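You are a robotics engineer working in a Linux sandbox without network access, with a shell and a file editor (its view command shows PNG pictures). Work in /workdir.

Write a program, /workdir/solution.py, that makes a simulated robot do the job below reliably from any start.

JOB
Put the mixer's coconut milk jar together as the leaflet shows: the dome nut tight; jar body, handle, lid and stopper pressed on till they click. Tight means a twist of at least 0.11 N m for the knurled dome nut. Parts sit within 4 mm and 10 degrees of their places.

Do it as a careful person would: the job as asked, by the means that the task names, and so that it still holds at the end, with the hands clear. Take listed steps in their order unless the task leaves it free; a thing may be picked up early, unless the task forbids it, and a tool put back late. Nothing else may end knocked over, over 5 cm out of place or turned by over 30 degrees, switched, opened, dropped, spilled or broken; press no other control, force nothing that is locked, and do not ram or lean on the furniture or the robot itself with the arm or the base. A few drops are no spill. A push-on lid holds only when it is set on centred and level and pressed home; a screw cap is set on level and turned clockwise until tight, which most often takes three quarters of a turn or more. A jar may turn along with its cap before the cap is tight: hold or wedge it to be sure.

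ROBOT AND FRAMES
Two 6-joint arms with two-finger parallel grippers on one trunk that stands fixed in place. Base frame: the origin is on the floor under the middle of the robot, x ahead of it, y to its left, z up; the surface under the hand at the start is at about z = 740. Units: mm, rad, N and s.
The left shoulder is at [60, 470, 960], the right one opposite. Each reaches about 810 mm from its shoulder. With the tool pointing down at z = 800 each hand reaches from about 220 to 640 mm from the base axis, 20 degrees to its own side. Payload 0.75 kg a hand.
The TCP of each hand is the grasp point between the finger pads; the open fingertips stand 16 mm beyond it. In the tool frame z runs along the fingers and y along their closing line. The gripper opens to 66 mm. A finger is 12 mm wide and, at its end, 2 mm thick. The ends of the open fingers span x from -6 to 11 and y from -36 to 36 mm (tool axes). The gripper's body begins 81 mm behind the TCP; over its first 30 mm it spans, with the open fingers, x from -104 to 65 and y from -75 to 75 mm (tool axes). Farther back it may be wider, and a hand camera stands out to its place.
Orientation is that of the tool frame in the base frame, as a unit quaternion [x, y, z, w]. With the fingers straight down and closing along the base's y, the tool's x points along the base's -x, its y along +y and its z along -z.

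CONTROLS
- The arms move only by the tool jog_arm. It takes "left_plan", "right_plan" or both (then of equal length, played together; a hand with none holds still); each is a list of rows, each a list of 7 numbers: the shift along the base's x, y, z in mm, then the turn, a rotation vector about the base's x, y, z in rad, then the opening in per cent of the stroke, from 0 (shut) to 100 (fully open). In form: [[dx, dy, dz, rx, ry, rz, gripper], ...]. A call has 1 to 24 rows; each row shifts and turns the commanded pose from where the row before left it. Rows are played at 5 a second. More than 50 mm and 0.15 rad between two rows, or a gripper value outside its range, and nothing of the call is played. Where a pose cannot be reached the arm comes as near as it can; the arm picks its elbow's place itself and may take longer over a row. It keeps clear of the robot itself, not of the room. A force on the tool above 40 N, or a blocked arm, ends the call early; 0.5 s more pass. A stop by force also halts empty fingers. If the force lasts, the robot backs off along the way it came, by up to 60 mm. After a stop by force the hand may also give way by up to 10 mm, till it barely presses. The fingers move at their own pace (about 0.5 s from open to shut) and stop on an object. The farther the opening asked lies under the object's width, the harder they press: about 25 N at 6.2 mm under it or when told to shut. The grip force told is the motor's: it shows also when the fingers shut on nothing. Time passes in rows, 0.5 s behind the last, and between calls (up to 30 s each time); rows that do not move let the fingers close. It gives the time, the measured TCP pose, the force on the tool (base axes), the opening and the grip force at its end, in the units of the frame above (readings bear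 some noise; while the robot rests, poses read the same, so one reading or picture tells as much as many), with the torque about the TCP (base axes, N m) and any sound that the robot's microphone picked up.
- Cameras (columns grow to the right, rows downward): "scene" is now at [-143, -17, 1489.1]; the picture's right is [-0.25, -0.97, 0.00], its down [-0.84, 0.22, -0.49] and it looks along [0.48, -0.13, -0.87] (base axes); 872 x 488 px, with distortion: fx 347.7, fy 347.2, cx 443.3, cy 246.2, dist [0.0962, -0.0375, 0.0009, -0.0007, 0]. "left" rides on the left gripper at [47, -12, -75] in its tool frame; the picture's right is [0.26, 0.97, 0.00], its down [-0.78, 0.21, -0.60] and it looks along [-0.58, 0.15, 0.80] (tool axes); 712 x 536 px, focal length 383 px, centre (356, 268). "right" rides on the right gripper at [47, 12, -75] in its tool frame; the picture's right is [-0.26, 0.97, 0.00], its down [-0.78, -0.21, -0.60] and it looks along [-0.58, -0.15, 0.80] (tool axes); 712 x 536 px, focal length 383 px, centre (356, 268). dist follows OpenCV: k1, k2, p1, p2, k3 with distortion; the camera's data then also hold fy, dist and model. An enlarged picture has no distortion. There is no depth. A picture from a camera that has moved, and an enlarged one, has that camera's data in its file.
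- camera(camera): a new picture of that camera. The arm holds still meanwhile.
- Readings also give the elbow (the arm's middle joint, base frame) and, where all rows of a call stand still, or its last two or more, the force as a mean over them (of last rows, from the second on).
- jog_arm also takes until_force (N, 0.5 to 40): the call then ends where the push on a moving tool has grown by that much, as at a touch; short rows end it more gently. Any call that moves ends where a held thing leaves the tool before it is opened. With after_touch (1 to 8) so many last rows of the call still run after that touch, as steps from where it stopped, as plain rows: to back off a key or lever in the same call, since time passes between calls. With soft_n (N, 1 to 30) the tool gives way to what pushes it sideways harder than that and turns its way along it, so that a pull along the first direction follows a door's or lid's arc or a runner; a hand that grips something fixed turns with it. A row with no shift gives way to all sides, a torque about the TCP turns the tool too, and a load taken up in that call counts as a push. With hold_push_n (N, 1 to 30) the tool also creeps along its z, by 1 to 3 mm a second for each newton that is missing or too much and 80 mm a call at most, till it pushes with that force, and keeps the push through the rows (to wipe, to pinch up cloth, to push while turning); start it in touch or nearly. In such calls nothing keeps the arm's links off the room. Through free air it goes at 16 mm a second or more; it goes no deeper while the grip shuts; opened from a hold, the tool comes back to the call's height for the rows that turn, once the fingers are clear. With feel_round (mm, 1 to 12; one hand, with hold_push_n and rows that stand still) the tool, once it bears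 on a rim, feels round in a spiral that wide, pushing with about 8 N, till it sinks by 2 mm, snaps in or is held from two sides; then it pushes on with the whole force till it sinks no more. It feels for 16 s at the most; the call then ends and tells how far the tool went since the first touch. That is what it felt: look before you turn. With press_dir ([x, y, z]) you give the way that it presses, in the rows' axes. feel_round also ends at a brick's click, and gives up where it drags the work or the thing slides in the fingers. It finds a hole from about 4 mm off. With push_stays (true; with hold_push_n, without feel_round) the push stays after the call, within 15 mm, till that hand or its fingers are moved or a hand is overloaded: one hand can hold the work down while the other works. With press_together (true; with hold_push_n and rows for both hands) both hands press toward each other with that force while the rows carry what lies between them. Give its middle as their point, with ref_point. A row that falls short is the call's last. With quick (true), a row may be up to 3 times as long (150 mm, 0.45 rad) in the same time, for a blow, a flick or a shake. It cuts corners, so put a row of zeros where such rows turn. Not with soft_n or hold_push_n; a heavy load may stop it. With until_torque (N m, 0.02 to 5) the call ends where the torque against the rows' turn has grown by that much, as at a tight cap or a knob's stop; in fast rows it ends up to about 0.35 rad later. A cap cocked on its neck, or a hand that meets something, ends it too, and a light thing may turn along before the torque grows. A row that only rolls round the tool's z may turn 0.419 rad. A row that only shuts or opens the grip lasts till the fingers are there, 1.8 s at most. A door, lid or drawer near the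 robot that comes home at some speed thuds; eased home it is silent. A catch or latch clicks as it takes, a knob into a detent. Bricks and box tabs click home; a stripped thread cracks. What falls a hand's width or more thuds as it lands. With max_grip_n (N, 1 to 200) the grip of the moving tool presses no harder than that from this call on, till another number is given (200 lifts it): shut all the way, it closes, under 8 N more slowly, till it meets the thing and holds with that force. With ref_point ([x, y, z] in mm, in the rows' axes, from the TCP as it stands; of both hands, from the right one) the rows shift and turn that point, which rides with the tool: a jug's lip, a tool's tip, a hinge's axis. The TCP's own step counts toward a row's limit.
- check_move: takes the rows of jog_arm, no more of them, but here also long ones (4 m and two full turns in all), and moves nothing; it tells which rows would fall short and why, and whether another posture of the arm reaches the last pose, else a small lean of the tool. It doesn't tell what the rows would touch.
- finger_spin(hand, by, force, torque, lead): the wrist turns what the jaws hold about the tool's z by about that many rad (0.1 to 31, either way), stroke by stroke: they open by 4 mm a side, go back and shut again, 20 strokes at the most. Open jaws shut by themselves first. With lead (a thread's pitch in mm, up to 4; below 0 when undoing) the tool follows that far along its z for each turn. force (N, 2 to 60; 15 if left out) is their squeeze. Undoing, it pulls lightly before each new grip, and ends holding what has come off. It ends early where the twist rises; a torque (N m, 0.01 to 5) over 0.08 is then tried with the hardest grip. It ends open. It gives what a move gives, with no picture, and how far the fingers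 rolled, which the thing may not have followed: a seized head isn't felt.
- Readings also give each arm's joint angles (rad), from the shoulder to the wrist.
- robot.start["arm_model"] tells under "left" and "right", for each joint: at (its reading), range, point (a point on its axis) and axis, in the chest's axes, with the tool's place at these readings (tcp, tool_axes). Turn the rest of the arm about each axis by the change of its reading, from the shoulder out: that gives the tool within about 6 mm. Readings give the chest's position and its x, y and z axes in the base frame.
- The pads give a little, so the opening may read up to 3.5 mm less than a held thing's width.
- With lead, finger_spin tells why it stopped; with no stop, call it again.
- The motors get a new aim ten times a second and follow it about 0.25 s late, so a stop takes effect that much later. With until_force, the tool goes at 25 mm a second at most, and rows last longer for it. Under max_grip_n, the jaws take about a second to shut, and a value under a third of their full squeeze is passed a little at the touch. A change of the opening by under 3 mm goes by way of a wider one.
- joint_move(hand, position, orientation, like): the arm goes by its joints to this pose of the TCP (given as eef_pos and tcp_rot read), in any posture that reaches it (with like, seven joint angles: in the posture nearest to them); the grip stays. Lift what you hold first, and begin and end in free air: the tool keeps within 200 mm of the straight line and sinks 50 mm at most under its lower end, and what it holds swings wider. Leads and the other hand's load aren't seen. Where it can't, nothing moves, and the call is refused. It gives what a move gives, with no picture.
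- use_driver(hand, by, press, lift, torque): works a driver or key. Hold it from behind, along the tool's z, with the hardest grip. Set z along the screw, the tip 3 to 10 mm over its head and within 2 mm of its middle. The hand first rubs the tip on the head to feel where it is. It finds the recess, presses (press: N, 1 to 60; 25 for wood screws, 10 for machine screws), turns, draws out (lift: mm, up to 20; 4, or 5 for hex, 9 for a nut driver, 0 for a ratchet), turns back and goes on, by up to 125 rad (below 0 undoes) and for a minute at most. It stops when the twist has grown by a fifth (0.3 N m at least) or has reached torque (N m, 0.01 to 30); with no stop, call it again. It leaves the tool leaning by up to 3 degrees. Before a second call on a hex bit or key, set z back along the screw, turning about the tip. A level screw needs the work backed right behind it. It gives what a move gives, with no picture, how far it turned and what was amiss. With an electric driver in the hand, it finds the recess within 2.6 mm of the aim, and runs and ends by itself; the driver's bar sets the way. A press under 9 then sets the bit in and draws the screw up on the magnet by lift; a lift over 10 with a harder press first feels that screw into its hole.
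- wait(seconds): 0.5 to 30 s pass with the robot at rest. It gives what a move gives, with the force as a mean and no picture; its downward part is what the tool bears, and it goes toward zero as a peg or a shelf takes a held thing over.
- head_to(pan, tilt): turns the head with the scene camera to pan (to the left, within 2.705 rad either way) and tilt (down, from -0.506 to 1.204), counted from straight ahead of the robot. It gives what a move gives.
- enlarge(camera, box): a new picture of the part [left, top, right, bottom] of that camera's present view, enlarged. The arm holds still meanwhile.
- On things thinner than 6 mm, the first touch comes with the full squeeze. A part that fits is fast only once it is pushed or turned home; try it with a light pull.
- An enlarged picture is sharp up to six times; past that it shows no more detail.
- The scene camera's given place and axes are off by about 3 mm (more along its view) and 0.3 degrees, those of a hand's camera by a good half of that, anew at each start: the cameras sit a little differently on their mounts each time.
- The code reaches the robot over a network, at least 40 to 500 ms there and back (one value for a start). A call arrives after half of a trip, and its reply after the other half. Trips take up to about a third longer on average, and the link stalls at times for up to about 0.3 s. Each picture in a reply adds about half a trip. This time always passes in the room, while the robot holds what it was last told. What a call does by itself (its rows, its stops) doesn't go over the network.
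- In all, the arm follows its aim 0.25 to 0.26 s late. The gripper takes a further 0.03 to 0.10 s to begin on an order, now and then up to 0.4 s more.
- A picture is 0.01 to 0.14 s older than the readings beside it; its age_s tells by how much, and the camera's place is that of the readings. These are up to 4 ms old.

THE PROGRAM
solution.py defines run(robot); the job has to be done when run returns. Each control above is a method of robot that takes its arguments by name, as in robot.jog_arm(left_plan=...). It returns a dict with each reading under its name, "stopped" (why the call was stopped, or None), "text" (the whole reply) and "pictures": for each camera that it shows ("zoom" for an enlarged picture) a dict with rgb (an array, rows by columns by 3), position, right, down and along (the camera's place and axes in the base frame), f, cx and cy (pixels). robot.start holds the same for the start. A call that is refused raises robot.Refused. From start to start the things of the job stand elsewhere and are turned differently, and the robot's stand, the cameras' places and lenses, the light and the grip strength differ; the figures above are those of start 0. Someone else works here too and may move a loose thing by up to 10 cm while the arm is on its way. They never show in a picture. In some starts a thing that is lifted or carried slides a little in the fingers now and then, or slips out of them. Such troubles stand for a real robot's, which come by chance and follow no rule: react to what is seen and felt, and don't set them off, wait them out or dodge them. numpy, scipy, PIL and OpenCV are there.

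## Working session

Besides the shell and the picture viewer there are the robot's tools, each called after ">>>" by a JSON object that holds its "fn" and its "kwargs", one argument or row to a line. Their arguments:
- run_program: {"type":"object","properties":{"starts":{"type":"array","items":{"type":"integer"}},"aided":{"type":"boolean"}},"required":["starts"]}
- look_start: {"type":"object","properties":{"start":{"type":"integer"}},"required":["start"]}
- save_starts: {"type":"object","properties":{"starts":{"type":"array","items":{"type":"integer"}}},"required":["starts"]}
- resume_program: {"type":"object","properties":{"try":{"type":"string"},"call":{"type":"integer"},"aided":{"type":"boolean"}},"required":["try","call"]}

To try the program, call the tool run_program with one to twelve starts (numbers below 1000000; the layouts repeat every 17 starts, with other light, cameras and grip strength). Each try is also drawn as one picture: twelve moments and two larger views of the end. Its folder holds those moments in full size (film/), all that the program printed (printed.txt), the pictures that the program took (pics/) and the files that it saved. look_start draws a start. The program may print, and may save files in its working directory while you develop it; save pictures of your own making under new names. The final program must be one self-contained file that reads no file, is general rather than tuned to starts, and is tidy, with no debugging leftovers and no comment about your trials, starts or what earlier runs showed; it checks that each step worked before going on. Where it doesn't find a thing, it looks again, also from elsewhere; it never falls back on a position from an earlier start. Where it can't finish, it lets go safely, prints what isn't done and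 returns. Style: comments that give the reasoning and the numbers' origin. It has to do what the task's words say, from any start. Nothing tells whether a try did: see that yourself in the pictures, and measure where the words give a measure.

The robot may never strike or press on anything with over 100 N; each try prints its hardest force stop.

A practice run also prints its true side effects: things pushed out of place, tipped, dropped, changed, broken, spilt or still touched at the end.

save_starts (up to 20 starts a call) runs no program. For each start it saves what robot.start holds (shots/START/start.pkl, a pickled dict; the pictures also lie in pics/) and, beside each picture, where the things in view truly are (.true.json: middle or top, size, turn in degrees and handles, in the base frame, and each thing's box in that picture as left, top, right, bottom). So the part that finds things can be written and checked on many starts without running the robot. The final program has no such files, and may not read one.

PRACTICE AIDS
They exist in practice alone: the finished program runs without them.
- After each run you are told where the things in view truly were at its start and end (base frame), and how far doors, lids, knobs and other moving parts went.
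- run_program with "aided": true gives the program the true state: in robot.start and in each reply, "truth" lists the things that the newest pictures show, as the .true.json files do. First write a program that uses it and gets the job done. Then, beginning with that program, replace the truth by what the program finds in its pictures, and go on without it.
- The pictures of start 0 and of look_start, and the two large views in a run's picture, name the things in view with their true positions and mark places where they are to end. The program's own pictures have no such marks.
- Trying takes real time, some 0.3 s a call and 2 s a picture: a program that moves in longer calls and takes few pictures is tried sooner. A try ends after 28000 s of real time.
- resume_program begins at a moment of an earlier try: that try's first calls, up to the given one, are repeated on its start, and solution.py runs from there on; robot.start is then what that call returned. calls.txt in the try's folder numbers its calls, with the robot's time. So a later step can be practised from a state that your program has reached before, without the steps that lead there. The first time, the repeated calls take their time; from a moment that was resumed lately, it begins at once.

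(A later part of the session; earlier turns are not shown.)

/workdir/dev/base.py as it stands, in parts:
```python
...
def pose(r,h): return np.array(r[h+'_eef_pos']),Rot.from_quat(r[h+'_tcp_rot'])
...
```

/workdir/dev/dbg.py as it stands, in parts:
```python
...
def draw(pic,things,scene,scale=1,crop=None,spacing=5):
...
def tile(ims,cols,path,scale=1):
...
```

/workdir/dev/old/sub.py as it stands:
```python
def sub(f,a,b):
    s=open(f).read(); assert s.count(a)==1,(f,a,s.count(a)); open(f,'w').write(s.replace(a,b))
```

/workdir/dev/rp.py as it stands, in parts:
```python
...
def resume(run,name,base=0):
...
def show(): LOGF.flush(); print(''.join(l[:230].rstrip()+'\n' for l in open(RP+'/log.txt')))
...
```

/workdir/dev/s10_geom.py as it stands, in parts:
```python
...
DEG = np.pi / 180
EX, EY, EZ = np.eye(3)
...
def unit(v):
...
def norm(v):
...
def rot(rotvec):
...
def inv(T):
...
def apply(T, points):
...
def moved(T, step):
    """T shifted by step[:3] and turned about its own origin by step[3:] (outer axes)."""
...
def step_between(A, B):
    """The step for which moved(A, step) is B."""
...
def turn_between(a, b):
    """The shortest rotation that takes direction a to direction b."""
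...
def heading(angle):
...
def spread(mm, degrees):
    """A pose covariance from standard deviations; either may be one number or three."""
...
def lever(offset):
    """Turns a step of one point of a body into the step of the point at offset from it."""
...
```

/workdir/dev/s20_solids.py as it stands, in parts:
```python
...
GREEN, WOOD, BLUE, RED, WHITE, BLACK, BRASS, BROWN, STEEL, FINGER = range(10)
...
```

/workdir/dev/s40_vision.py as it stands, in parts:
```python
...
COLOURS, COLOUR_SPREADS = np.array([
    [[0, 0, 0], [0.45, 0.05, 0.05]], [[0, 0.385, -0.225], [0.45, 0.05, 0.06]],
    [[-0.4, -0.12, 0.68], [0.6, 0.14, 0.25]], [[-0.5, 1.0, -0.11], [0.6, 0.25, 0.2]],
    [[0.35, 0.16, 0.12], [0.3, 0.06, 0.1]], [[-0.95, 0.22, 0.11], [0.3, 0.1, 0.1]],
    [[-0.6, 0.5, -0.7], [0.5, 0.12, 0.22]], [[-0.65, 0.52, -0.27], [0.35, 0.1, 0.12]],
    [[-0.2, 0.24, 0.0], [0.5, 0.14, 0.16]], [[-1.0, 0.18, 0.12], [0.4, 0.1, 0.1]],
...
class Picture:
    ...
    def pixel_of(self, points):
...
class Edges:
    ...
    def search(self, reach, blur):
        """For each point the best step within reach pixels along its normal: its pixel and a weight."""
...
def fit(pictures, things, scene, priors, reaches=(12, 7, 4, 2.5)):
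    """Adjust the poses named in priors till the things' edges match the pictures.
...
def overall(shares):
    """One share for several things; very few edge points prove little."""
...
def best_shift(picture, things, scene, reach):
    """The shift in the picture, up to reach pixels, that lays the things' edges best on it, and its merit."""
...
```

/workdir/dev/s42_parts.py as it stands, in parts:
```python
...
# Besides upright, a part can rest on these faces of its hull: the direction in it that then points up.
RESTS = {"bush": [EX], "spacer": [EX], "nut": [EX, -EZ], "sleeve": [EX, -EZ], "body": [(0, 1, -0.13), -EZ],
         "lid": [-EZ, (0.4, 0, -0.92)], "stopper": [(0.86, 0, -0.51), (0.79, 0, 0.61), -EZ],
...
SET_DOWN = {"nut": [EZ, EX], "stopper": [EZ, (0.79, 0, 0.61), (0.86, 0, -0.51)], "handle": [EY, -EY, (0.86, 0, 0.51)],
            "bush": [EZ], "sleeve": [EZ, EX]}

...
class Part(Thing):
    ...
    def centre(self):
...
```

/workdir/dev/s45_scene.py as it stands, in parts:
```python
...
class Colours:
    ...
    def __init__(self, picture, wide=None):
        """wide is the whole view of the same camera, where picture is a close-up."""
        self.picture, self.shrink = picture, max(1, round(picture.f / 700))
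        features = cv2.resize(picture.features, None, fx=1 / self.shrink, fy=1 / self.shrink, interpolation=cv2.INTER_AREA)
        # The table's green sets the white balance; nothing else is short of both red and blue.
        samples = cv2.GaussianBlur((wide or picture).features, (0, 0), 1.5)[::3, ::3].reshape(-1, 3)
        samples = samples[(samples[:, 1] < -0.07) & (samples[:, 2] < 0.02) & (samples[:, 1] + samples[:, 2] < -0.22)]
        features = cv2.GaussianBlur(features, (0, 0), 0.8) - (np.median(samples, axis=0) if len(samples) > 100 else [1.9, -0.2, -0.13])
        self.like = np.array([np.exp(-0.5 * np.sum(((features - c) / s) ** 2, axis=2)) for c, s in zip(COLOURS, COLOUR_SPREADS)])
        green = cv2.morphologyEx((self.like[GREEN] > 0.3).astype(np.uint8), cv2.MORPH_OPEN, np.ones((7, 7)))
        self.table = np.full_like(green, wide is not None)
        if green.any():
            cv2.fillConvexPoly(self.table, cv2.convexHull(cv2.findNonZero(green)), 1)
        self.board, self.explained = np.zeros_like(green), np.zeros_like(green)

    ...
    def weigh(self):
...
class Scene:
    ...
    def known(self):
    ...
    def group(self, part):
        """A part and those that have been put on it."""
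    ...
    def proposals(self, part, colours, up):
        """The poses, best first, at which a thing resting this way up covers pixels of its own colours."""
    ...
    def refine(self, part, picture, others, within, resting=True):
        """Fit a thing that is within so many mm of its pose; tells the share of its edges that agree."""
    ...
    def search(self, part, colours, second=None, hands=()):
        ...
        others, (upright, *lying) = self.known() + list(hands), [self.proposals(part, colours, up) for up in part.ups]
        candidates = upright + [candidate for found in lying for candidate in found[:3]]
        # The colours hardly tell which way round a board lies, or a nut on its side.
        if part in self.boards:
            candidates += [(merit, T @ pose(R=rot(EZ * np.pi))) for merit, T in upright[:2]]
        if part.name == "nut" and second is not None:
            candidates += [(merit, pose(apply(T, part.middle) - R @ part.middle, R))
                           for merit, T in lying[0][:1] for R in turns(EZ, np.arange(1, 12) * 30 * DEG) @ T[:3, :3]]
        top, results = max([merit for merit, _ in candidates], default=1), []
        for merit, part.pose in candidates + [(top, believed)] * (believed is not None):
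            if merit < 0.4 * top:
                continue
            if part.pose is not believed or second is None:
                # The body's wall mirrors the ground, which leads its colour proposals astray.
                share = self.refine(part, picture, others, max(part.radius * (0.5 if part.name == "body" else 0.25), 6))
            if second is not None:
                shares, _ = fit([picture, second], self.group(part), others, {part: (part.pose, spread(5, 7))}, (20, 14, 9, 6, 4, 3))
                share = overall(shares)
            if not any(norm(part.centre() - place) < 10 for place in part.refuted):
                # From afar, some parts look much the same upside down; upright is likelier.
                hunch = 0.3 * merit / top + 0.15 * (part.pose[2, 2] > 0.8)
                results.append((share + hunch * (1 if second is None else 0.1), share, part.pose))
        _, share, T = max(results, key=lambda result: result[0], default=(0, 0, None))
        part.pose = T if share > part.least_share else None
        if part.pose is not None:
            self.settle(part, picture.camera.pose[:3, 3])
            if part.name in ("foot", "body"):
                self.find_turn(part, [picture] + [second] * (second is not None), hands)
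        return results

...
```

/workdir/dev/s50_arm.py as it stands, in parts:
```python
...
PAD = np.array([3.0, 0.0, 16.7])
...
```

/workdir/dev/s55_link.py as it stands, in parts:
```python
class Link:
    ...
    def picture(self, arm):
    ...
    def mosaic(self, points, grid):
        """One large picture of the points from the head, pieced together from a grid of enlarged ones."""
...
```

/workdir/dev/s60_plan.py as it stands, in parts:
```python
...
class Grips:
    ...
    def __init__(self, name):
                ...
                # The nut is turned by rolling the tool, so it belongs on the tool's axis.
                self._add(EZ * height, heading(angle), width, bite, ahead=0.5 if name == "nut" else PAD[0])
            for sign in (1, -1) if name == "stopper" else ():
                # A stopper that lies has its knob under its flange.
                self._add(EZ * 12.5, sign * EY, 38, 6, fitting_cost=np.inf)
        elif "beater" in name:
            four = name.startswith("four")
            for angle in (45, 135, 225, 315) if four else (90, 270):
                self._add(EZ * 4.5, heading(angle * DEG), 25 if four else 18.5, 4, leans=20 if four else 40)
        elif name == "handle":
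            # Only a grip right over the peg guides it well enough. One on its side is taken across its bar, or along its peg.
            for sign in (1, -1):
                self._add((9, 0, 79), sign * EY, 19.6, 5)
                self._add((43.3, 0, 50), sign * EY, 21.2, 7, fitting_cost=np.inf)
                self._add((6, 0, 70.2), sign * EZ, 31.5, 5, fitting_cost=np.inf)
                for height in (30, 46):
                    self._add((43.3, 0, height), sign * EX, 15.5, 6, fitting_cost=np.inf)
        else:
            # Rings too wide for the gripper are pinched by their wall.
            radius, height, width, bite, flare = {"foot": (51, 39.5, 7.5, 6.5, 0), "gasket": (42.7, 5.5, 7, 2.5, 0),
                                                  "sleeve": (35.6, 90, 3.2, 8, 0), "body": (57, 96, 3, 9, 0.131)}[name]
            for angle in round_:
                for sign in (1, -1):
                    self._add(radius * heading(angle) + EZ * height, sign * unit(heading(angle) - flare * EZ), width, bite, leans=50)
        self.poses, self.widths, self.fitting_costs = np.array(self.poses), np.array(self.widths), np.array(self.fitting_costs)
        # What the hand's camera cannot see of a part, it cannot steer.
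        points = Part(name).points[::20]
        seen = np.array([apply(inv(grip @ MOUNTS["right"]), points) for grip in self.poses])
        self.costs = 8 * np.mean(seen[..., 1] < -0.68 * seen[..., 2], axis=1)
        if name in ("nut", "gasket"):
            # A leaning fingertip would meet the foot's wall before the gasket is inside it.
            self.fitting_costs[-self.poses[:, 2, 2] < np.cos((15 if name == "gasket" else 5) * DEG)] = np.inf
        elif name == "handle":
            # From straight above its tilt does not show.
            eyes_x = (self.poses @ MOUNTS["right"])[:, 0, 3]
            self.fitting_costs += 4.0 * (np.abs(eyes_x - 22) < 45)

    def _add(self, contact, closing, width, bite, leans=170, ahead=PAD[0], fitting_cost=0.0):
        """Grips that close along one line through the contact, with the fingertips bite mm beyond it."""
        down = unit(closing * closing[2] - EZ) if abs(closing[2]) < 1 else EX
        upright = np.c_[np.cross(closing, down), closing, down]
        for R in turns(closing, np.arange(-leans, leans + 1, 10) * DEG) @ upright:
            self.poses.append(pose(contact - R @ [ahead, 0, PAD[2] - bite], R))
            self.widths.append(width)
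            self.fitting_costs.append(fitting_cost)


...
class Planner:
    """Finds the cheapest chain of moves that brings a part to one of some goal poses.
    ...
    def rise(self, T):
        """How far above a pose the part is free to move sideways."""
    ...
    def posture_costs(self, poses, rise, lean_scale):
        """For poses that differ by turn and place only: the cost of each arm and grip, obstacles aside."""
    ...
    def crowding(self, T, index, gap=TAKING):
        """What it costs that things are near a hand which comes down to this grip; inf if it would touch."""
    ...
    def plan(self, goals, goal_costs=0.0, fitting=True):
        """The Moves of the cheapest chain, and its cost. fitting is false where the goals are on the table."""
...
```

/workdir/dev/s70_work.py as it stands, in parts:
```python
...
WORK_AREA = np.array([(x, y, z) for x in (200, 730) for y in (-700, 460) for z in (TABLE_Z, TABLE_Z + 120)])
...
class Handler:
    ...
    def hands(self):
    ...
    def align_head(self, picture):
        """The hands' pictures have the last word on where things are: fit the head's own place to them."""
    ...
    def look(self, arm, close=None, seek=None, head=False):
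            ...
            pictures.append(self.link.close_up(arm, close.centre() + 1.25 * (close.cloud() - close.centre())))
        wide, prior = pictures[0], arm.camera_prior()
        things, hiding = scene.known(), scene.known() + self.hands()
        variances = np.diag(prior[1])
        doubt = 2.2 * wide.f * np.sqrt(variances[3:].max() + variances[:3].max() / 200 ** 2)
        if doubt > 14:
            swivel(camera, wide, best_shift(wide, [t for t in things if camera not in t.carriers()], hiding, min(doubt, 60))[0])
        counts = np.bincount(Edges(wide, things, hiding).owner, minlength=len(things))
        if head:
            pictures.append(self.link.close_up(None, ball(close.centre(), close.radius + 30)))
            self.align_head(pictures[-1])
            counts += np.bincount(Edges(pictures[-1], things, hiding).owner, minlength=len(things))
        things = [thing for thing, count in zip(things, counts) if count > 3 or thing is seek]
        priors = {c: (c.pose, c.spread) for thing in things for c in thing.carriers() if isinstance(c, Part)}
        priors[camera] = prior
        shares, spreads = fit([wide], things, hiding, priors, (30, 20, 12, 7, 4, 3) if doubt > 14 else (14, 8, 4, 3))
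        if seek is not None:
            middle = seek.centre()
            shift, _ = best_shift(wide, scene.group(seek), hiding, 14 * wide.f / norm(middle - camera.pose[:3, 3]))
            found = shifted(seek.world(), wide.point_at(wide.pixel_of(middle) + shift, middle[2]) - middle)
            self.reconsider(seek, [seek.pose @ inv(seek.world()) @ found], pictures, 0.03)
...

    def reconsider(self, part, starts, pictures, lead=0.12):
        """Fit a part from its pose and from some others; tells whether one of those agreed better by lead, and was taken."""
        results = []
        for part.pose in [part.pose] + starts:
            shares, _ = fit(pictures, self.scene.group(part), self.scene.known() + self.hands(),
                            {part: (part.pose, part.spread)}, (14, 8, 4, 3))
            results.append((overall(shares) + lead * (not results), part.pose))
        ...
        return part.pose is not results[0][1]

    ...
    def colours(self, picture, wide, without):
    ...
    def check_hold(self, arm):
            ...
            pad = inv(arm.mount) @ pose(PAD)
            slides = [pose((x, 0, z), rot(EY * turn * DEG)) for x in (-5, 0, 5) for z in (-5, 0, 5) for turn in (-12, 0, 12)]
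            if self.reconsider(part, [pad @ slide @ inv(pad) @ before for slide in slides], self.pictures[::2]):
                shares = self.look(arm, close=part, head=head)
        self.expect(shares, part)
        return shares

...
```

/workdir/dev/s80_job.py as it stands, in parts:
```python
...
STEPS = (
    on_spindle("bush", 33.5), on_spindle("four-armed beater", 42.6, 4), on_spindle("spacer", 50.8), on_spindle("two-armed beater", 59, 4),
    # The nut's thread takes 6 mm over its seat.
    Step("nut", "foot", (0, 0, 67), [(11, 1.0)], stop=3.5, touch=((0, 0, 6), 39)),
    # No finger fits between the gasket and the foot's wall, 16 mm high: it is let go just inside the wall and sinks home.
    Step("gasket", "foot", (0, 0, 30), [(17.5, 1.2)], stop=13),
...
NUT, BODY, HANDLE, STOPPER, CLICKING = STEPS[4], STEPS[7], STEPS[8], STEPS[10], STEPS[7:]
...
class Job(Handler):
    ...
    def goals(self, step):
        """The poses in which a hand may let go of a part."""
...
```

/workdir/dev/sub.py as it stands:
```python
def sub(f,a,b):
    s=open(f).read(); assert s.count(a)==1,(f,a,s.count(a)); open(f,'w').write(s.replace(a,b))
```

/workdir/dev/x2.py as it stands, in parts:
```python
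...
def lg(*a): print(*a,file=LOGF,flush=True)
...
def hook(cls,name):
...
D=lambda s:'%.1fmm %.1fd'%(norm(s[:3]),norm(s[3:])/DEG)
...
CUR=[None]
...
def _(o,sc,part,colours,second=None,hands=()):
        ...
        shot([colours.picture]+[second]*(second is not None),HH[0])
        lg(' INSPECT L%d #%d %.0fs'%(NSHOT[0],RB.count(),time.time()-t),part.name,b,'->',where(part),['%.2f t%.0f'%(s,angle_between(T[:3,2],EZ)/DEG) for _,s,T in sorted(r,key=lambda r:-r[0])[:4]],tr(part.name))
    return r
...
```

View /tmp/m.png

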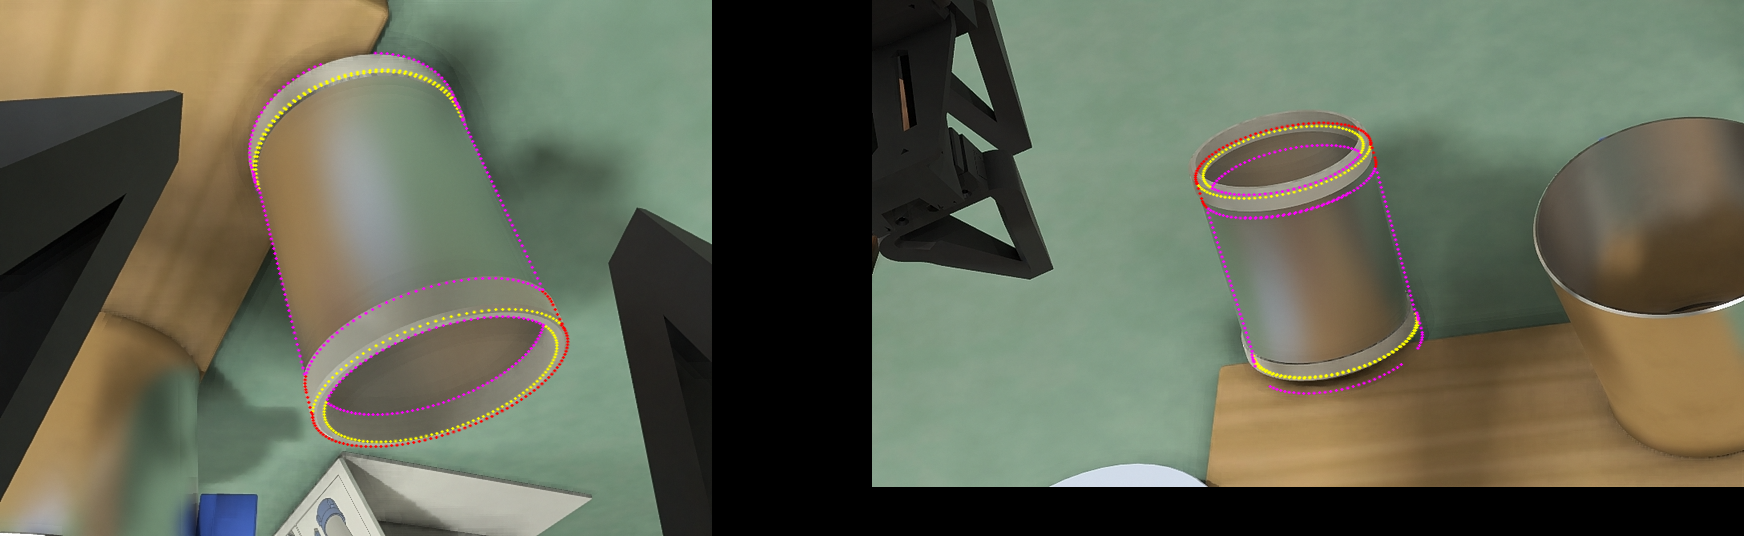

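```bash
cd /workdir/dev; cat > /tmp/e.py <<'E'
from sub import sub
sub('s45_scene.py',"""            if second is not None:
                shares, _ = fit([picture, second], self.group(part), others, {part: (part.pose, spread(5, 7))}, (20, 14, 9, 6, 4, 3))
                share = overall(shares)
""","""            if second is not None:
                # The two cameras may disagree by some millimetres on where they are.
                priors = {part: (part.pose, spread(5, 7)), second.camera: (eye, spread(2, 0.01))}
                share = overall(fit([picture, second], self.group(part), others, priors, (30, 20, 14, 9, 6, 4, 3))[0])
""")
sub('s45_scene.py',"""        top, results = max([merit for merit, _ in candidates], default=1), []
        for merit, part.pose in candidates + [(top, believed)] * (believed is not None):
""","""        top, results = max([merit for merit, _ in candidates], default=1), []
        camera = (second or picture).camera
        eye = camera.pose
        for merit, part.pose in candidates + [(top, believed)] * (believed is not None):
""")
sub('s45_scene.py',"""                results.append((share + hunch * (1 if second is None else 0.1), share, part.pose))
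        _, share, T = max(results, key=lambda result: result[0], default=(0, 0, None))
        part.pose = T if share > part.least_share else None
        if part.pose is not None:
            self.settle""","""                results.append((share + hunch * (1 if second is None else 0.1), share, part.pose, camera.pose))
            camera.pose = eye
        _, share, T, eye = max(results, key=lambda result: result[0], default=(0, 0, None, None))
        part.pose = None
        if share > part.least_share:
            part.pose, camera.pose = T, eye
            self.settle""")
sub('x2.py',"for _,s,T in sorted","for _,s,T,_ in sorted")
sub('s70_work.py',"""        if head:
            priors[self.link.head] = (self.link.head.pose, spread(2, 0.05))
""","""        if head:
            priors[self.link.head] = (self.link.head.pose, spread(2, 0.05))
            if arm.hold:
                self.sight_hand(arm, pictures[-1], spreads[camera] + 0.2 * prior[1])
""")
sub('s70_work.py',"""    def reconsider(self""","""    def sight_hand(self, arm, picture, covariance):
        \"\"\"A large part in hand hides much from the hand's camera. If the head sees the hand far from its place, move it there.\"\"\"
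        things, hiding = arm.fingers + [arm.hold.part], self.scene.known() + self.hands()
        pad, head = apply(arm.tool, PAD), picture.camera.pose
        scale = picture.f / norm(pad - head[:3, 3])
        (_, near_merit), (shift, merit) = (best_shift(picture, things, hiding, reach * scale) for reach in (2, 18))
        if merit > 1.2 * near_merit:
            H = head[:3, :2].T @ lever(pad - arm.camera.pose[:3, 3])[:3]
            arm.camera.pose = moved(arm.camera.pose, covariance @ H.T @ np.linalg.solve(H @ covariance @ H.T, shift / scale))

    def reconsider(self""")
sub('s70_work.py',"""            slides = [pose((x, 0, z), rot(EY * turn * DEG)) for x in (-5, 0, 5) for z in (-5, 0, 5) for turn in (-12, 0, 12)]
            if self.reconsider(part, [pad @ slide @ inv(pad) @ before for slide in slides], self.pictures[::2]):
""","""            slides = [pose((x, 0, z), rot(EY * turn * DEG)) for x in (-5, 0, 5) for z in (-5, 0, 5) for turn in (-12, 0, 12)]
            slides += [pose(R=rot(heading(way) * 6 * DEG)) for way in np.arange(6) * 60 * DEG]
            if self.reconsider(part, [pad @ slide @ inv(pad) @ before for slide in slides], self.pictures[::2], 0.07):
""")
E
PYTHONPATH=. python3 /tmp/e.py; cat >> x2.py <<'E'
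@hook(Handler,'sight_hand')
def _(o,H,arm,*a):
    b=arm.camera.pose; o(H,arm,*a)
    if arm.camera.pose is not b: lg('  SIGHT',D(step_between(b,arm.camera.pose)))
@hook(Handler,'reconsider')
def _(o,H,part,*a):
    b=part.pose; r=o(H,part,*a)
    if r and len(a[0])>1: lg('  RECONSIDER',part.name,D(step_between(b,part.pose)))
    return r
E
OMP_NUM_THREADS=1 python3 /tmp/t2.py
```

```text
21.0 2.5 2.5
  L1 #403 l 8.5mm 1.9d | sleeve 0.31/155 0.8mm 9.2d
 INSPECT L2 #406 4s sleeve [604. 259. 799.] y-6 t14 -> [603. 256. 792.] y-6 t17 ['0.50 t17', '0.26 t166', '0.21 t176', '0.18 t12']  TRUE sleeve [608, 250, 797] y176.0 t15
  L3 #410 l 97.4mm 144.6d | sleeve 0.90/515 1.7mm 0.4d
  L4 #412 l 80.4mm 10.0d | foot 0.00/2 0.0mm 0.0d | sleeve 0.87/157 1.6mm 0.1d
  L5 #416 l 30.2mm 2.7d | sleeve 0.65/187 1.0mm 0.2d
  L6 #424 l 24.5mm 0.3d | sleeve 0.58/501 4.4mm 3.4d
  SIGHT 11.7mm 0.5d
  L7 #428 l 448.2mm 58.4d | foot 0.65/255 4.7mm 0.2d | sleeve 0.54/500 1.2mm 0.7d off [-11.4  -6.2  41.5] rot [0.1 1.2 0. ]  TRUE r foot [326, -92, 779] y128.0 t0 | sleeve [316, -97, 863] y119.0 t1
  L8 #432 l 7.8mm 0.2d | foot 0.83/271 1.9mm 0.1d | sleeve 0.57/514 1.1mm 0.7d off [-5.1 -6.7 36. ] rot [-0.2  1.7  0. ]  TRUE r foot [326, -92, 779] y128.0 t0 | sleeve [320, -98, 858] y119.0 t1
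  L9 #436 l 2.2mm 0.5d | foot 0.83/271 0.4mm 0.2d | sleeve 0.58/512 0.1mm 0.1d off [-3.5 -8.3 34.9] rot [-0.7  1.5  0. ]  TRUE r foot [326, -92, 779] y128.0 t0 | sleeve [322, -99, 857] y119.0 t1
  L10 #440 l 3.6mm 0.3d | foot 0.84/268 0.5mm 0.0d | sleeve 0.58/505 1.0mm 0.6d off [-2.8 -8.7 31.9] rot [-0.4  0.6 -0. ]  TRUE r foot [326, -92, 779] y128.0 t0 | sleeve [322, -100, 854] y119.0 t1
```

```bash
cd /workdir/dev; cat > /tmp/t4.py <<'E'
exec(open('/workdir/dev/rp.py').read())
H=resume('048_start46','body'); CUR[0]=st=STEPS[7]
R=RB.r; part=H.scene['body']; R.i=638
pic=H.link.mosaic(WORK_AREA,(3,2)); H.align_head(pic)
part.pose=None
col=H.colours(pic,None,part); col.weigh()
sc=H.scene
ims=[]
for up in part.ups:
    print(up,[(round(m,2),apply(T,part.middle).round(),T[:3,2].round(2)) for m,T in sc.proposals(part,col,up)])
r=sc.search(part,col)
for x in r: print('%.2f %.2f'%x[:2],apply(x[2],part.middle).round(),x[2][:3,2].round(2))
im=draw(pic,sc.known(),sc.known())
g=cv2.resize((col.gains[STEEL]*120+128).clip(0,255).astype(np.uint8),im.shape[1::-1])
tile([im,np.dstack([g]*3)],1,'/tmp/m.png',0.7)
print(im.shape,col.shrink)
E
rm -f /tmp/m.png; OMP_NUM_THREADS=1 python3 /tmp/t4.py
```

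```text
[0. 0. 1.] [(np.float64(0.11), array([534., 139., 804.]), array([0., 0., 1.])), (np.float64(0.1), array([515., 139., 804.]), array([0., 0., 1.])), (np.float64(0.09), array([506., 120., 804.]), array([0., 0., 1.])), (np.float64(0.09), array([477., 139., 804.]), array([0., 0., 1.])), (np.float64(0.08), array([544., 158., 804.]), array([0., 0., 1.])), (np.float64(0.08), array([487., 139., 804.]), array([0., 0., 1.]))]
[ 0.    0.99 -0.13] [(np.float64(0.13), array([515., 148., 817.]), array([-0.26, -0.96, -0.13])), (np.float64(0.12), array([506., 168., 817.]), array([ 0.5 , -0.86, -0.13])), (np.float64(0.11), array([506., 139., 817.]), array([-0.5 ,  0.86, -0.13])), (np.float64(0.11), array([487., 110., 817.]), array([-0.26, -0.96, -0.13])), (np.float64(0.11), array([534., 148., 817.]), array([-0.86, -0.5 , -0.13])), (np.float64(0.1), array([477., 120., 817.]), array([-0.86, -0.5 , -0.13]))]
[-0. -0. -1.] [(np.float64(0.1), array([534., 158., 804.]), array([ 0.,  0., -1.])), (np.float64(0.09), array([525., 120., 804.]), array([ 0., -0., -1.])), (np.float64(0.08), array([496., 148., 804.]), array([-0.,  0., -1.])), (np.float64(0.08), array([496., 139., 804.]), array([ 0.,  0., -1.])), (np.float64(0.07), array([534., 139., 804.]), array([-0., -0., -1.])), (np.float64(0.07), array([448., 139., 804.]), array([-0.,  0., -1.]))]
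0.56 0.16 [474. 106. 806.] [ 0.04 -0.01  1.  ]
0.52 0.15 [460. 106. 808.] [0.06 0.   1.  ]
0.54 0.18 [475. 111. 807.] [ 0.01 -0.07  1.  ]
0.53 0.17 [457. 113. 807.] [-0.   -0.06  1.  ]
0.51 0.17 [476. 113. 807.] [ 0.02 -0.06  1.  ]
0.50 0.17 [499. 124. 805.] [0.01 0.01 1.  ]
0.43 0.13 [482. 118. 818.] [-0.32 -0.94 -0.14]
0.47 0.19 [489. 133. 817.] [ 0.54 -0.83 -0.13]
0.38 0.13 [499. 135. 818.] [-0.5   0.86 -0.13]
0.39 0.16 [505. 114. 809.] [ 0.02 -0.07 -1.  ]
0.32 0.12 [515. 117. 806.] [ 0.02  0.03 -1.  ]
0.32 0.12 [488. 109. 807.] [ 0.01 -0.04 -1.  ]
(928, 2283, 3) 2
```

View /tmp/m.png

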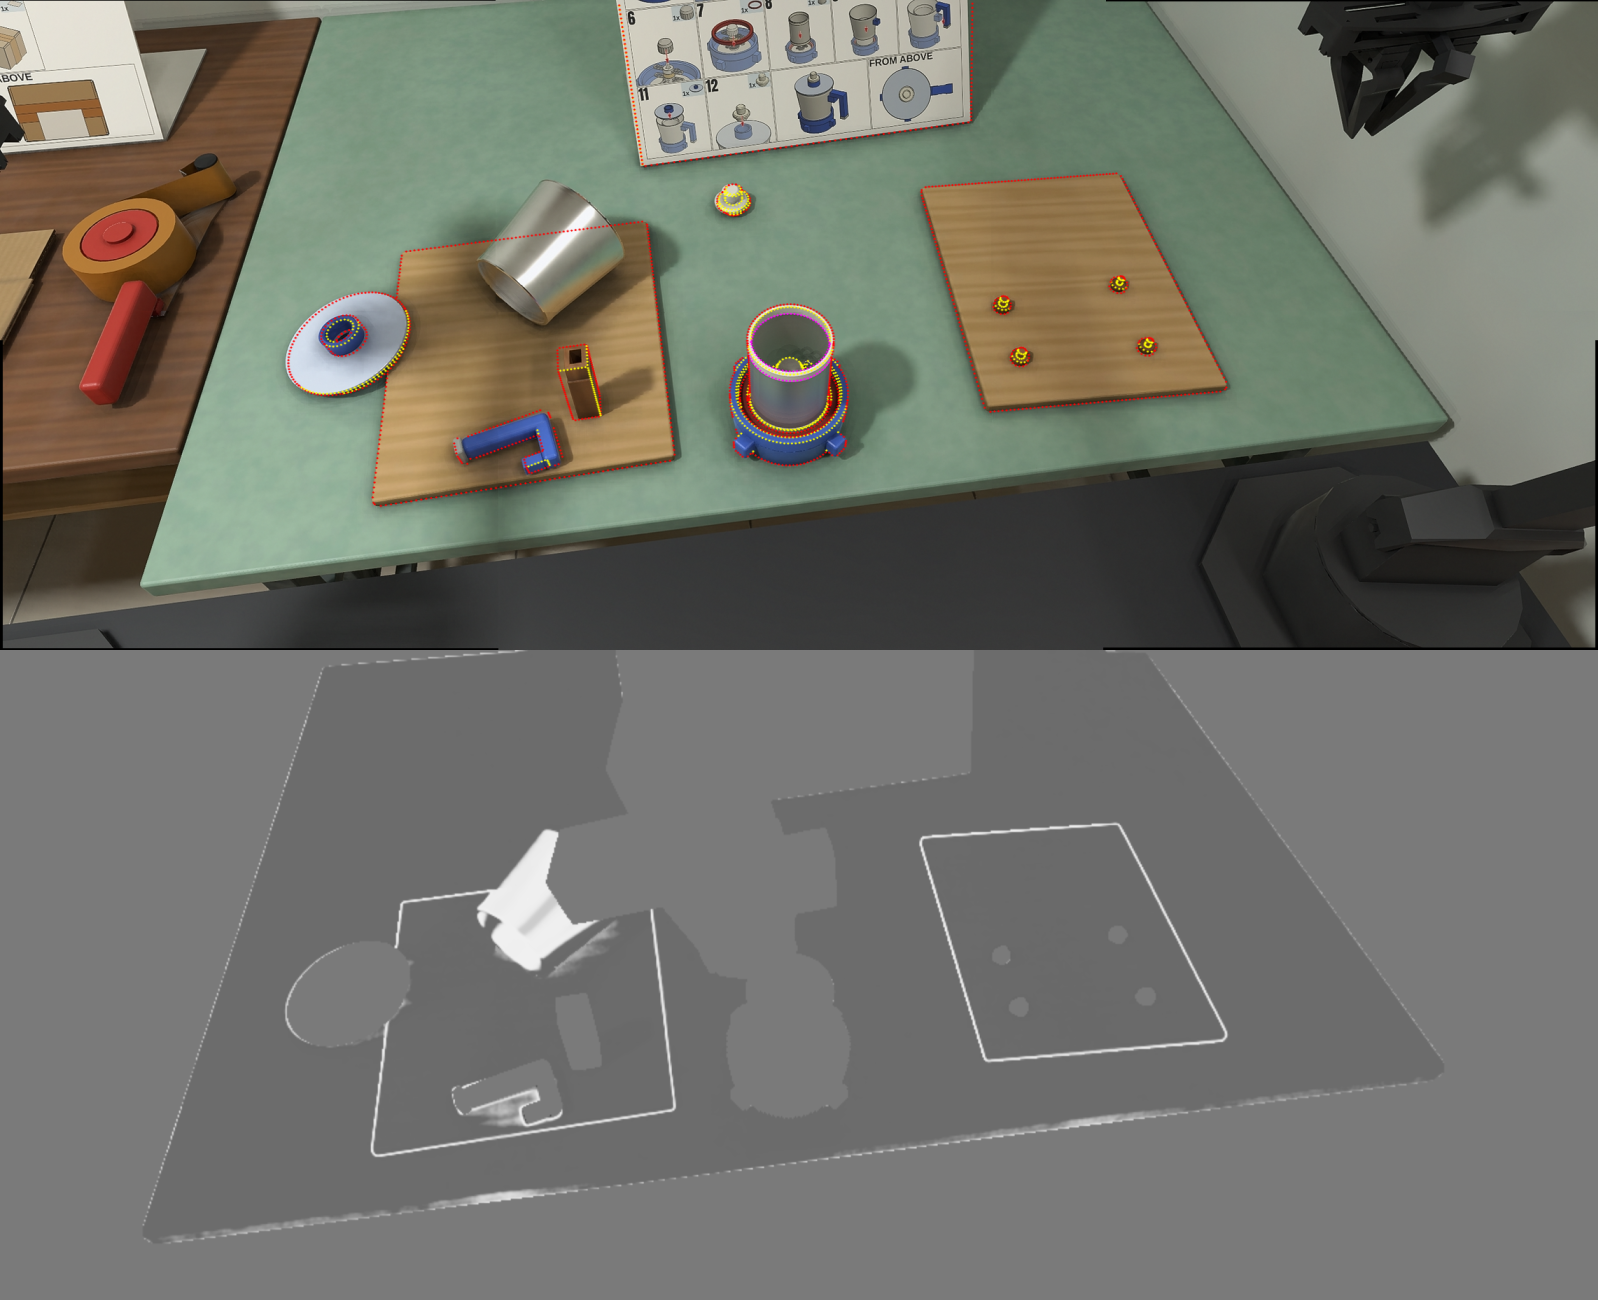

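```bash
cd /workdir/dev; sed -i 's/"body": \[(0, 1, -0.13), -EZ\]/"body": [(0, 1, 0.13), -EZ]/' s42_parts.py; sed -i 's/^pic=H.link.mosaic/[a.take_readings(R.L[638][2]) for a in H.arms]\npic=H.link.mosaic/' /tmp/t4.py; rm -f /tmp/m.png; OMP_NUM_THREADS=1 python3 /tmp/t4.py
```

```text
[0. 0. 1.] [(np.float64(0.14), array([487., 129., 804.]), array([0., 0., 1.])), (np.float64(0.13), array([515., 120., 804.]), array([0., 0., 1.])), (np.float64(0.13), array([515., 120., 804.]), array([0., 0., 1.])), (np.float64(0.12), array([496., 120., 804.]), array([0., 0., 1.])), (np.float64(0.11), array([534., 158., 804.]), array([0., 0., 1.])), (np.float64(0.11), array([506., 139., 804.]), array([0., 0., 1.]))]
[0.   0.99 0.13] [(np.float64(0.19), array([534., 139., 804.]), array([ 0.5 , -0.86,  0.13])), (np.float64(0.17), array([515., 120., 804.]), array([0.26, 0.96, 0.13])), (np.float64(0.16), array([515., 120., 804.]), array([-0.5 ,  0.86,  0.13])), (np.float64(0.15), array([525., 139., 804.]), array([-0.26, -0.96,  0.13])), (np.float64(0.13), array([506., 139., 804.]), array([ 0.96, -0.26,  0.13])), (np.float64(0.13), array([506., 139., 804.]), array([0.86, 0.5 , 0.13]))]
[-0. -0. -1.] [(np.float64(0.13), array([525., 139., 804.]), array([ 0.,  0., -1.])), (np.float64(0.13), array([544., 129., 804.]), array([ 0.,  0., -1.])), (np.float64(0.12), array([506., 139., 804.]), array([-0.,  0., -1.])), (np.float64(0.12), array([544., 148., 804.]), array([-0.,  0., -1.])), (np.float64(0.11), array([496., 120., 804.]), array([-0.,  0., -1.])), (np.float64(0.11), array([525., 120., 804.]), array([ 0., -0., -1.]))]
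0.55 0.17 [456. 115. 808.] [ 0.01 -0.07  1.  ]
0.51 0.15 [472. 105. 806.] [ 0.   -0.05  1.  ]
0.52 0.17 [461. 107. 808.] [0.07 0.01 1.  ]
0.50 0.17 [476. 111. 807.] [ 0.02 -0.05  1.  ]
0.48 0.15 [501. 124. 806.] [-0.02 -0.01  1.  ]
0.50 0.18 [475. 118. 807.] [ 0.   -0.06  1.  ]
0.51 0.21 [518. 147. 805.] [ 0.55 -0.83  0.11]
0.38 0.11 [488. 107. 805.] [0.27 0.96 0.11]
0.43 0.17 [508. 119. 804.] [-0.53  0.84  0.13]
0.37 0.16 [511. 132. 805.] [-0.01  0.01 -1.  ]
0.35 0.14 [520. 126. 809.] [ 0.06 -0.02 -1.  ]
0.33 0.13 [487. 109. 809.] [ 0.02 -0.07 -1.  ]
(928, 2283, 3) 2
```

```bash
cd /workdir/dev; cat > /tmp/t5.py <<'E'
exec(open('/tmp/t4.py').read().split("ims=[]")[0])
oth=sc.known()+H.hands(); res=[]
for yaw in range(-75,-20,7):
  for sgn in (1,-1):
    R=turn_between(EZ,sgn*heading(yaw*DEG)+EZ*0.13)
    part.pose=pose(np.array([513,134,802])-R@[0,0,52],R)
    s=sc.refine(part,pic,oth,30); res.append((s,part.pose)); print(yaw,sgn,'%.2f'%s,part.centre().round(),part.pose[:3,2])
part.pose=max(res,key=lambda r:r[0])[1]
c=pic.pixel_of(part.centre())
tile([draw(pic,[part],oth+[part],3,(c[0]-150,c[1]-150,c[0]+150,c[1]+150))],1,'/tmp/m.png')
E
rm -f /tmp/m.png; OMP_NUM_THREADS=1 python3 /tmp/t5.py
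```

```text
-75 1 0.13 [505. 124. 805.] [ 0.25 -0.95  0.2 ]
-75 -1 0.13 [522. 138. 809.] [-0.3   0.95  0.08]
-68 1 0.20 [497. 126. 804.] [ 0.45 -0.89  0.06]
-68 -1 0.11 [523. 140. 809.] [-0.39  0.92  0.11]
-61 1 0.19 [517. 146. 800.] [ 0.53 -0.84  0.12]
-61 -1 0.16 [525. 128. 809.] [-0.53  0.84  0.13]
-54 1 0.68 [511. 137. 799.] [ 0.72 -0.68  0.12]
-54 -1 0.22 [514. 132. 813.] [-0.6   0.8   0.08]
-47 1 0.56 [506. 135. 804.] [ 0.72 -0.68  0.14]
-47 -1 0.25 [520. 127. 812.] [-0.66  0.74  0.16]
-40 1 0.46 [501. 133. 809.] [ 0.73 -0.67  0.13]
-40 -1 0.22 [521. 131. 813.] [-0.72  0.68  0.11]
-33 1 0.44 [497. 131. 813.] [ 0.73 -0.67  0.12]
-33 -1 0.17 [511. 121. 815.] [-0.86  0.5   0.09]
-26 1 0.31 [494. 137. 816.] [ 0.8  -0.58  0.15]
-26 -1 0.18 [509. 120. 816.] [-0.87  0.49  0.07]
```

View /tmp/m.png

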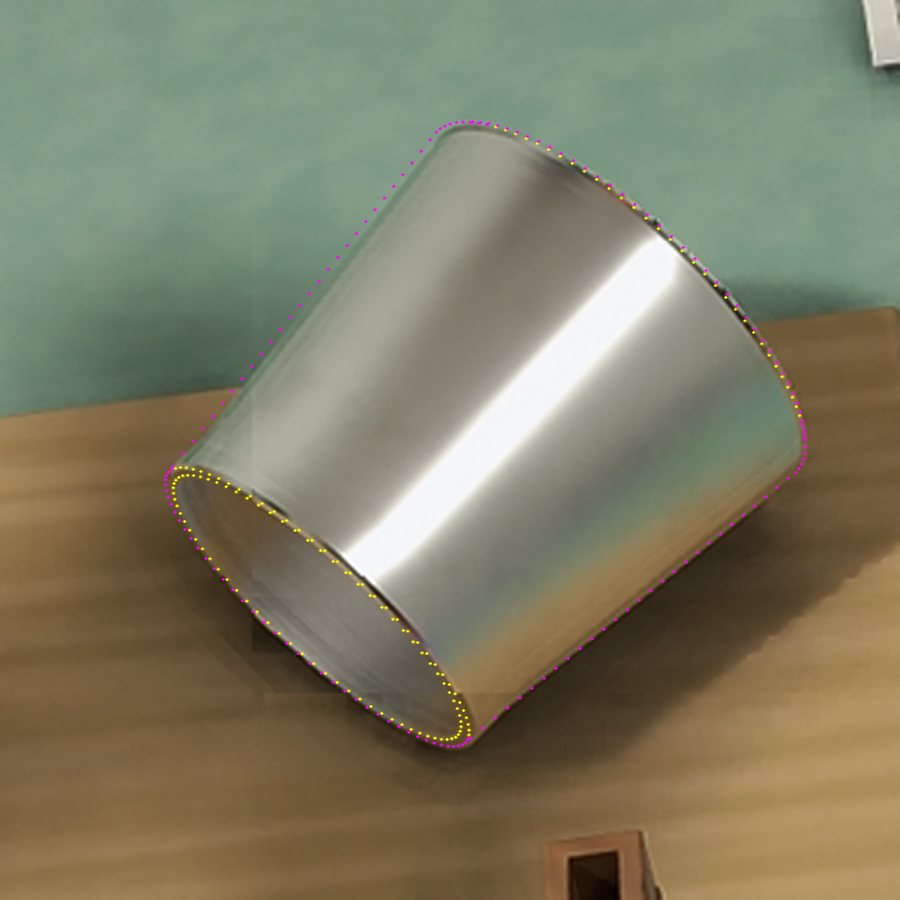

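```bash
cd /workdir/dev; cat > /tmp/e.py <<'E'
from sub import sub
sub('s60_plan.py',"""            radius, height, width, bite, flare = {"foot": (51, 39.5, 7.5, 6.5, 0), "gasket": (42.7, 5.5, 7, 2.5, 0),
                                                  "sleeve": (35.6, 90, 3.2, 8, 0), "body": (57, 96, 3, 9, 0.131)}[name]
            for angle in round_:
                for sign in (1, -1):
                    self._add(radius * heading(angle) + EZ * height, sign * unit(heading(angle) - flare * EZ), width, bite, leans=50)
""","""            radius, height, width, bite, flare = {"foot": (51, 39.5, 7.5, 6.5, 0), "gasket": (42.7, 5.5, 7, 2.5, 0),
                                                  "sleeve": (35.6, 90, 3.2, 10, 0), "body": (57, 96, 3, 11, 0.131)}[name]
            for k, sign in np.ndindex(24, 2):
                out = heading(round_[k])
                closing = (-1) ** sign * unit(out - flare * EZ)
                self._add(radius * out + EZ * height, closing, width, bite, range(-50, 51, 10))
                # A tube that has fallen over may be open to a hand only at its lower end.
                if name in ("sleeve", "body") and k % 2:
                    self._add((radius - flare * (height - 8)) * out + EZ * 8, closing, width, bite, (130, 145, 215, 230), fitting_cost=np.inf)
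""")
sub('s60_plan.py',"""4, leans=20 if four else 40)""","""4, range(-20, 21, 10) if four else range(-40, 41, 10))""")
sub('s60_plan.py',"""bite, leans=170, ahead""","""bite, leans=range(-170, 171, 10), ahead""")
sub('s60_plan.py',"""np.arange(-leans, leans + 1, 10) * DEG""","""np.array(leans) * DEG""")
sub('s42_parts.py',""""bush": [EZ], "sleeve": [EZ, EX]}""",""""sleeve": [EZ, EX], "body": [EZ, (0, 1, 0.13), (0, -1, 0.13)]}""")
sub('s45_scene.py',"""        self.like = np.array([np.exp(-0.5 * np.sum(((features - c) / s) ** 2, axis=2)) for c, s in zip(COLOURS, COLOUR_SPREADS)])""",
"""        self.like = np.array([np.exp(-0.5 * np.sum(((features - c) / s) ** 2, axis=2), dtype=np.float32)
                              for c, s in zip(COLOURS, COLOUR_SPREADS)])""")
E
PYTHONPATH=. python3 /tmp/e.py; OMP_NUM_THREADS=1 python3 /tmp/t6.py
```

```text
imports peak 77 now 77 cpu 0
module peak 110 now 104 cpu 1
resume peak 116 now 116 cpu 1
mosaic peak 197 now 197 cpu 2
align peak 223 now 223 cpu 3
survey peak 312 now 312 cpu 9
[504. 128. 795.] y-115 t83
del peak 312 now 132 cpu 10
costs peak 312 now 132 cpu 13Traceback (most recent call last):
  File "/tmp/t6.py", line 15, in <module>
    m,c=Planner(H.scene,H.arms,part).plan(H.goals(BODY),c); mem('plan')
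        ~~~~~~~~~~~~~~~~~~~~~~~~~~~~~~~~~^^^^^^^^^^^^^^^^^
  File "<string>", line 2353, in <lambda>
  File "<string>", line 2381, in _
  File "<string>", line 1537, in plan
Setback: no hand has a way to bring the body to its place
```

```bash
cd /workdir/dev; sed -i '/^m,c=Planner/,$d' /tmp/t6.py; sed -i 's/^c=H.body_turn_costs.*//' /tmp/t6.py; cat /tmp/t6.py > /tmp/t7.py; cat >> /tmp/t7.py <<'E'
P=Planner(H.scene,H.arms,part); T=part.pose; print(T)
c=P.posture_costs(T[None],P.rise(T),26*DEG)[0]
for k in range(2):
    for i in np.flatnonzero(np.isfinite(c[k])):
        cr=P.crowding(T,i); print(k,i,'%.1f'%c[k,i],'%.1f'%cr,P.fouled[i],(T@P.grips.poses[i])[:3,3].round(),(T@P.grips.poses[i])[:3,2],P.grips.costs[i].round(1))
for i in range(len(P.grips.poses)): P.crowding(T,i)
print(''.join('X' if P.fouled[i] else '.' for i in range(len(P.grips.poses))))
E
OMP_NUM_THREADS=1 python3 /tmp/t7.py | tail -50
```

```text
imports peak 77 now 78 cpu 0
module peak 109 now 104 cpu 1
resume peak 116 now 116 cpu 1
mosaic peak 197 now 197 cpu 2
align peak 223 now 223 cpu 3
survey peak 312 now 312 cpu 9
[504. 128. 795.] y-115 t83
del peak 312 now 132 cpu 9
[[ -0.16   0.67   0.73 467.17]
 [ -0.34   0.66  -0.67 166.85]
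 [ -0.93  -0.35   0.12 798.07]
 [  0.     0.     0.     1.  ]]
1 140 4.4 inf True [501. 190. 778.] [ 0.27 -0.77 -0.59] 0.0
1 152 8.1 inf True [496. 191. 774.] [ 0.27 -0.77 -0.59] 3.7
1 397 11.6 inf True [454. 157. 840.] [-0.01 -0.99 -0.16] 1.9
1 415 10.0 inf True [459. 157. 842.] [-0.01 -0.99 -0.16] 0.3
1 449 7.3 inf True [443. 142. 826.] [ 0.17 -0.86 -0.49] 1.8
1 467 5.8 inf True [447. 141. 830.] [ 0.17 -0.86 -0.49] 0.3
X.XXX.XXXXXX.XXX.XXXXXX.XXX....XXX.XXX.....XXXXXX.XXX........XXX........XXX........XXX.XXX........XXX.XXX........XXX........XXX........XXX.XXX........XXX.XXX........XXX........XXX........XXX.XXX........XXX.XXX........XXX........XXX........XXX.XXX........XXX.XXX........XXX........XXX........XXX.XXX........XXX.XXX........XXX........XXX........XXX.XXX........XXX.XXX........XXX........XXX........XXX.XXX........XXX.XXX........XXX........XXX........XXX.XXX........XXX.XXX........XXX........XXX........XXX.XXX........XXX.XXX........XXX........XXX........XXX.XXX........XXX.XXX........XXX........XXX.....XXXXXX.XXX.XXX....XXX.XX
```

```bash
cd /workdir/dev; sed -i 's/(130, 145, 215, 230), fitting_cost/range(150, 211, 15), fitting_cost/' s60_plan.py; cat >> /tmp/t7.py <<'E'
t=time.time()
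try: P.plan(H.goals(BODY))
except Setback as e: print(e)
mem('plan'); show()
E
OMP_NUM_THREADS=1 python3 /tmp/t7.py | tail -32 | cut -c1-250
```

```text
imports peak 77 now 78 cpu 0
module peak 110 now 104 cpu 1
resume peak 116 now 116 cpu 1
mosaic peak 197 now 197 cpu 2
align peak 223 now 223 cpu 3
survey peak 312 now 312 cpu 9
[504. 128. 795.] y-115 t83
del peak 312 now 133 cpu 9
[[ -0.16   0.67   0.73 467.17]
 [ -0.34   0.66  -0.67 166.85]
 [ -0.93  -0.35   0.12 798.07]
 [  0.     0.     0.     1.  ]]
X.XXX.XXXXXX.XXX.XXXXXX.XXX....XX.....X.....XXXXX.....X........XXX........XXX........XX.....X........XX.....X........XXX........XXX........XX.....X........XX.....X........XXX........XXX........XX.....X........XX.....X........XXX........XXX........XX.
no hand has a way to bring the body to its place
plan peak 312 now 180 cpu 13
  TURN body -162
```

```bash
cd /workdir/dev; cat > /tmp/e.py <<'E'
from sub import sub
sub('s60_plan.py',"""                # A tube that has fallen over may be open to a hand only at its lower end.
                if name in ("sleeve", "body") and k % 2:
                    self._add((radius - flare * (height - 8)) * out + EZ * 8, closing, width, bite, range(150, 211, 15), fitting_cost=np.inf)
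""","""                # A tube that has fallen over is taken aslant, at either end. Only a short bite then fits its curved wall.
                for z, leans in ((4, (135, 150, 210, 225)), (height + 4, (-45, 45))) if name in ("sleeve", "body") and k % 2 else ():
                    self._add((radius + flare * (z - height)) * out + EZ * z, closing, width, 6, leans, fitting_cost=np.inf)
""")
E
PYTHONPATH=. python3 /tmp/e.py; OMP_NUM_THREADS=1 python3 /tmp/t7.py | tail -22 | cut -c1-250
```

```text
imports peak 77 now 78 cpu 0
module peak 111 now 104 cpu 1
resume peak 116 now 116 cpu 1
mosaic peak 197 now 197 cpu 2
align peak 223 now 223 cpu 3
survey peak 312 now 312 cpu 9
[504. 128. 795.] y-115 t83
del peak 312 now 133 cpu 9
[[ -0.16   0.67   0.73 467.17]
 [ -0.34   0.66  -0.67 166.85]
 [ -0.93  -0.35   0.12 798.07]
 [  0.     0.     0.     1.  ]]
1 425 12.2 3.1 False [451. 165. 839.] [ 0.07 -0.99 -0.12] 1.9
1 445 10.6 inf True [456. 165. 842.] [ 0.07 -0.99 -0.12] 0.3
X.XXX.XXXXXX.XXX.XXXXXX.XXX....XX...X..X.....XXXXX...X..X........XXX........XXX........XX...X..X........XX...X..X........XXX........XXX........XX...X..X........XX...X..X........XXX........XXX........XX...X..X........XX...X..X........XXX........XXX...
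no hand has a way to bring the body to its place
plan peak 312 now 139 cpu 14
  TURN body -162
```

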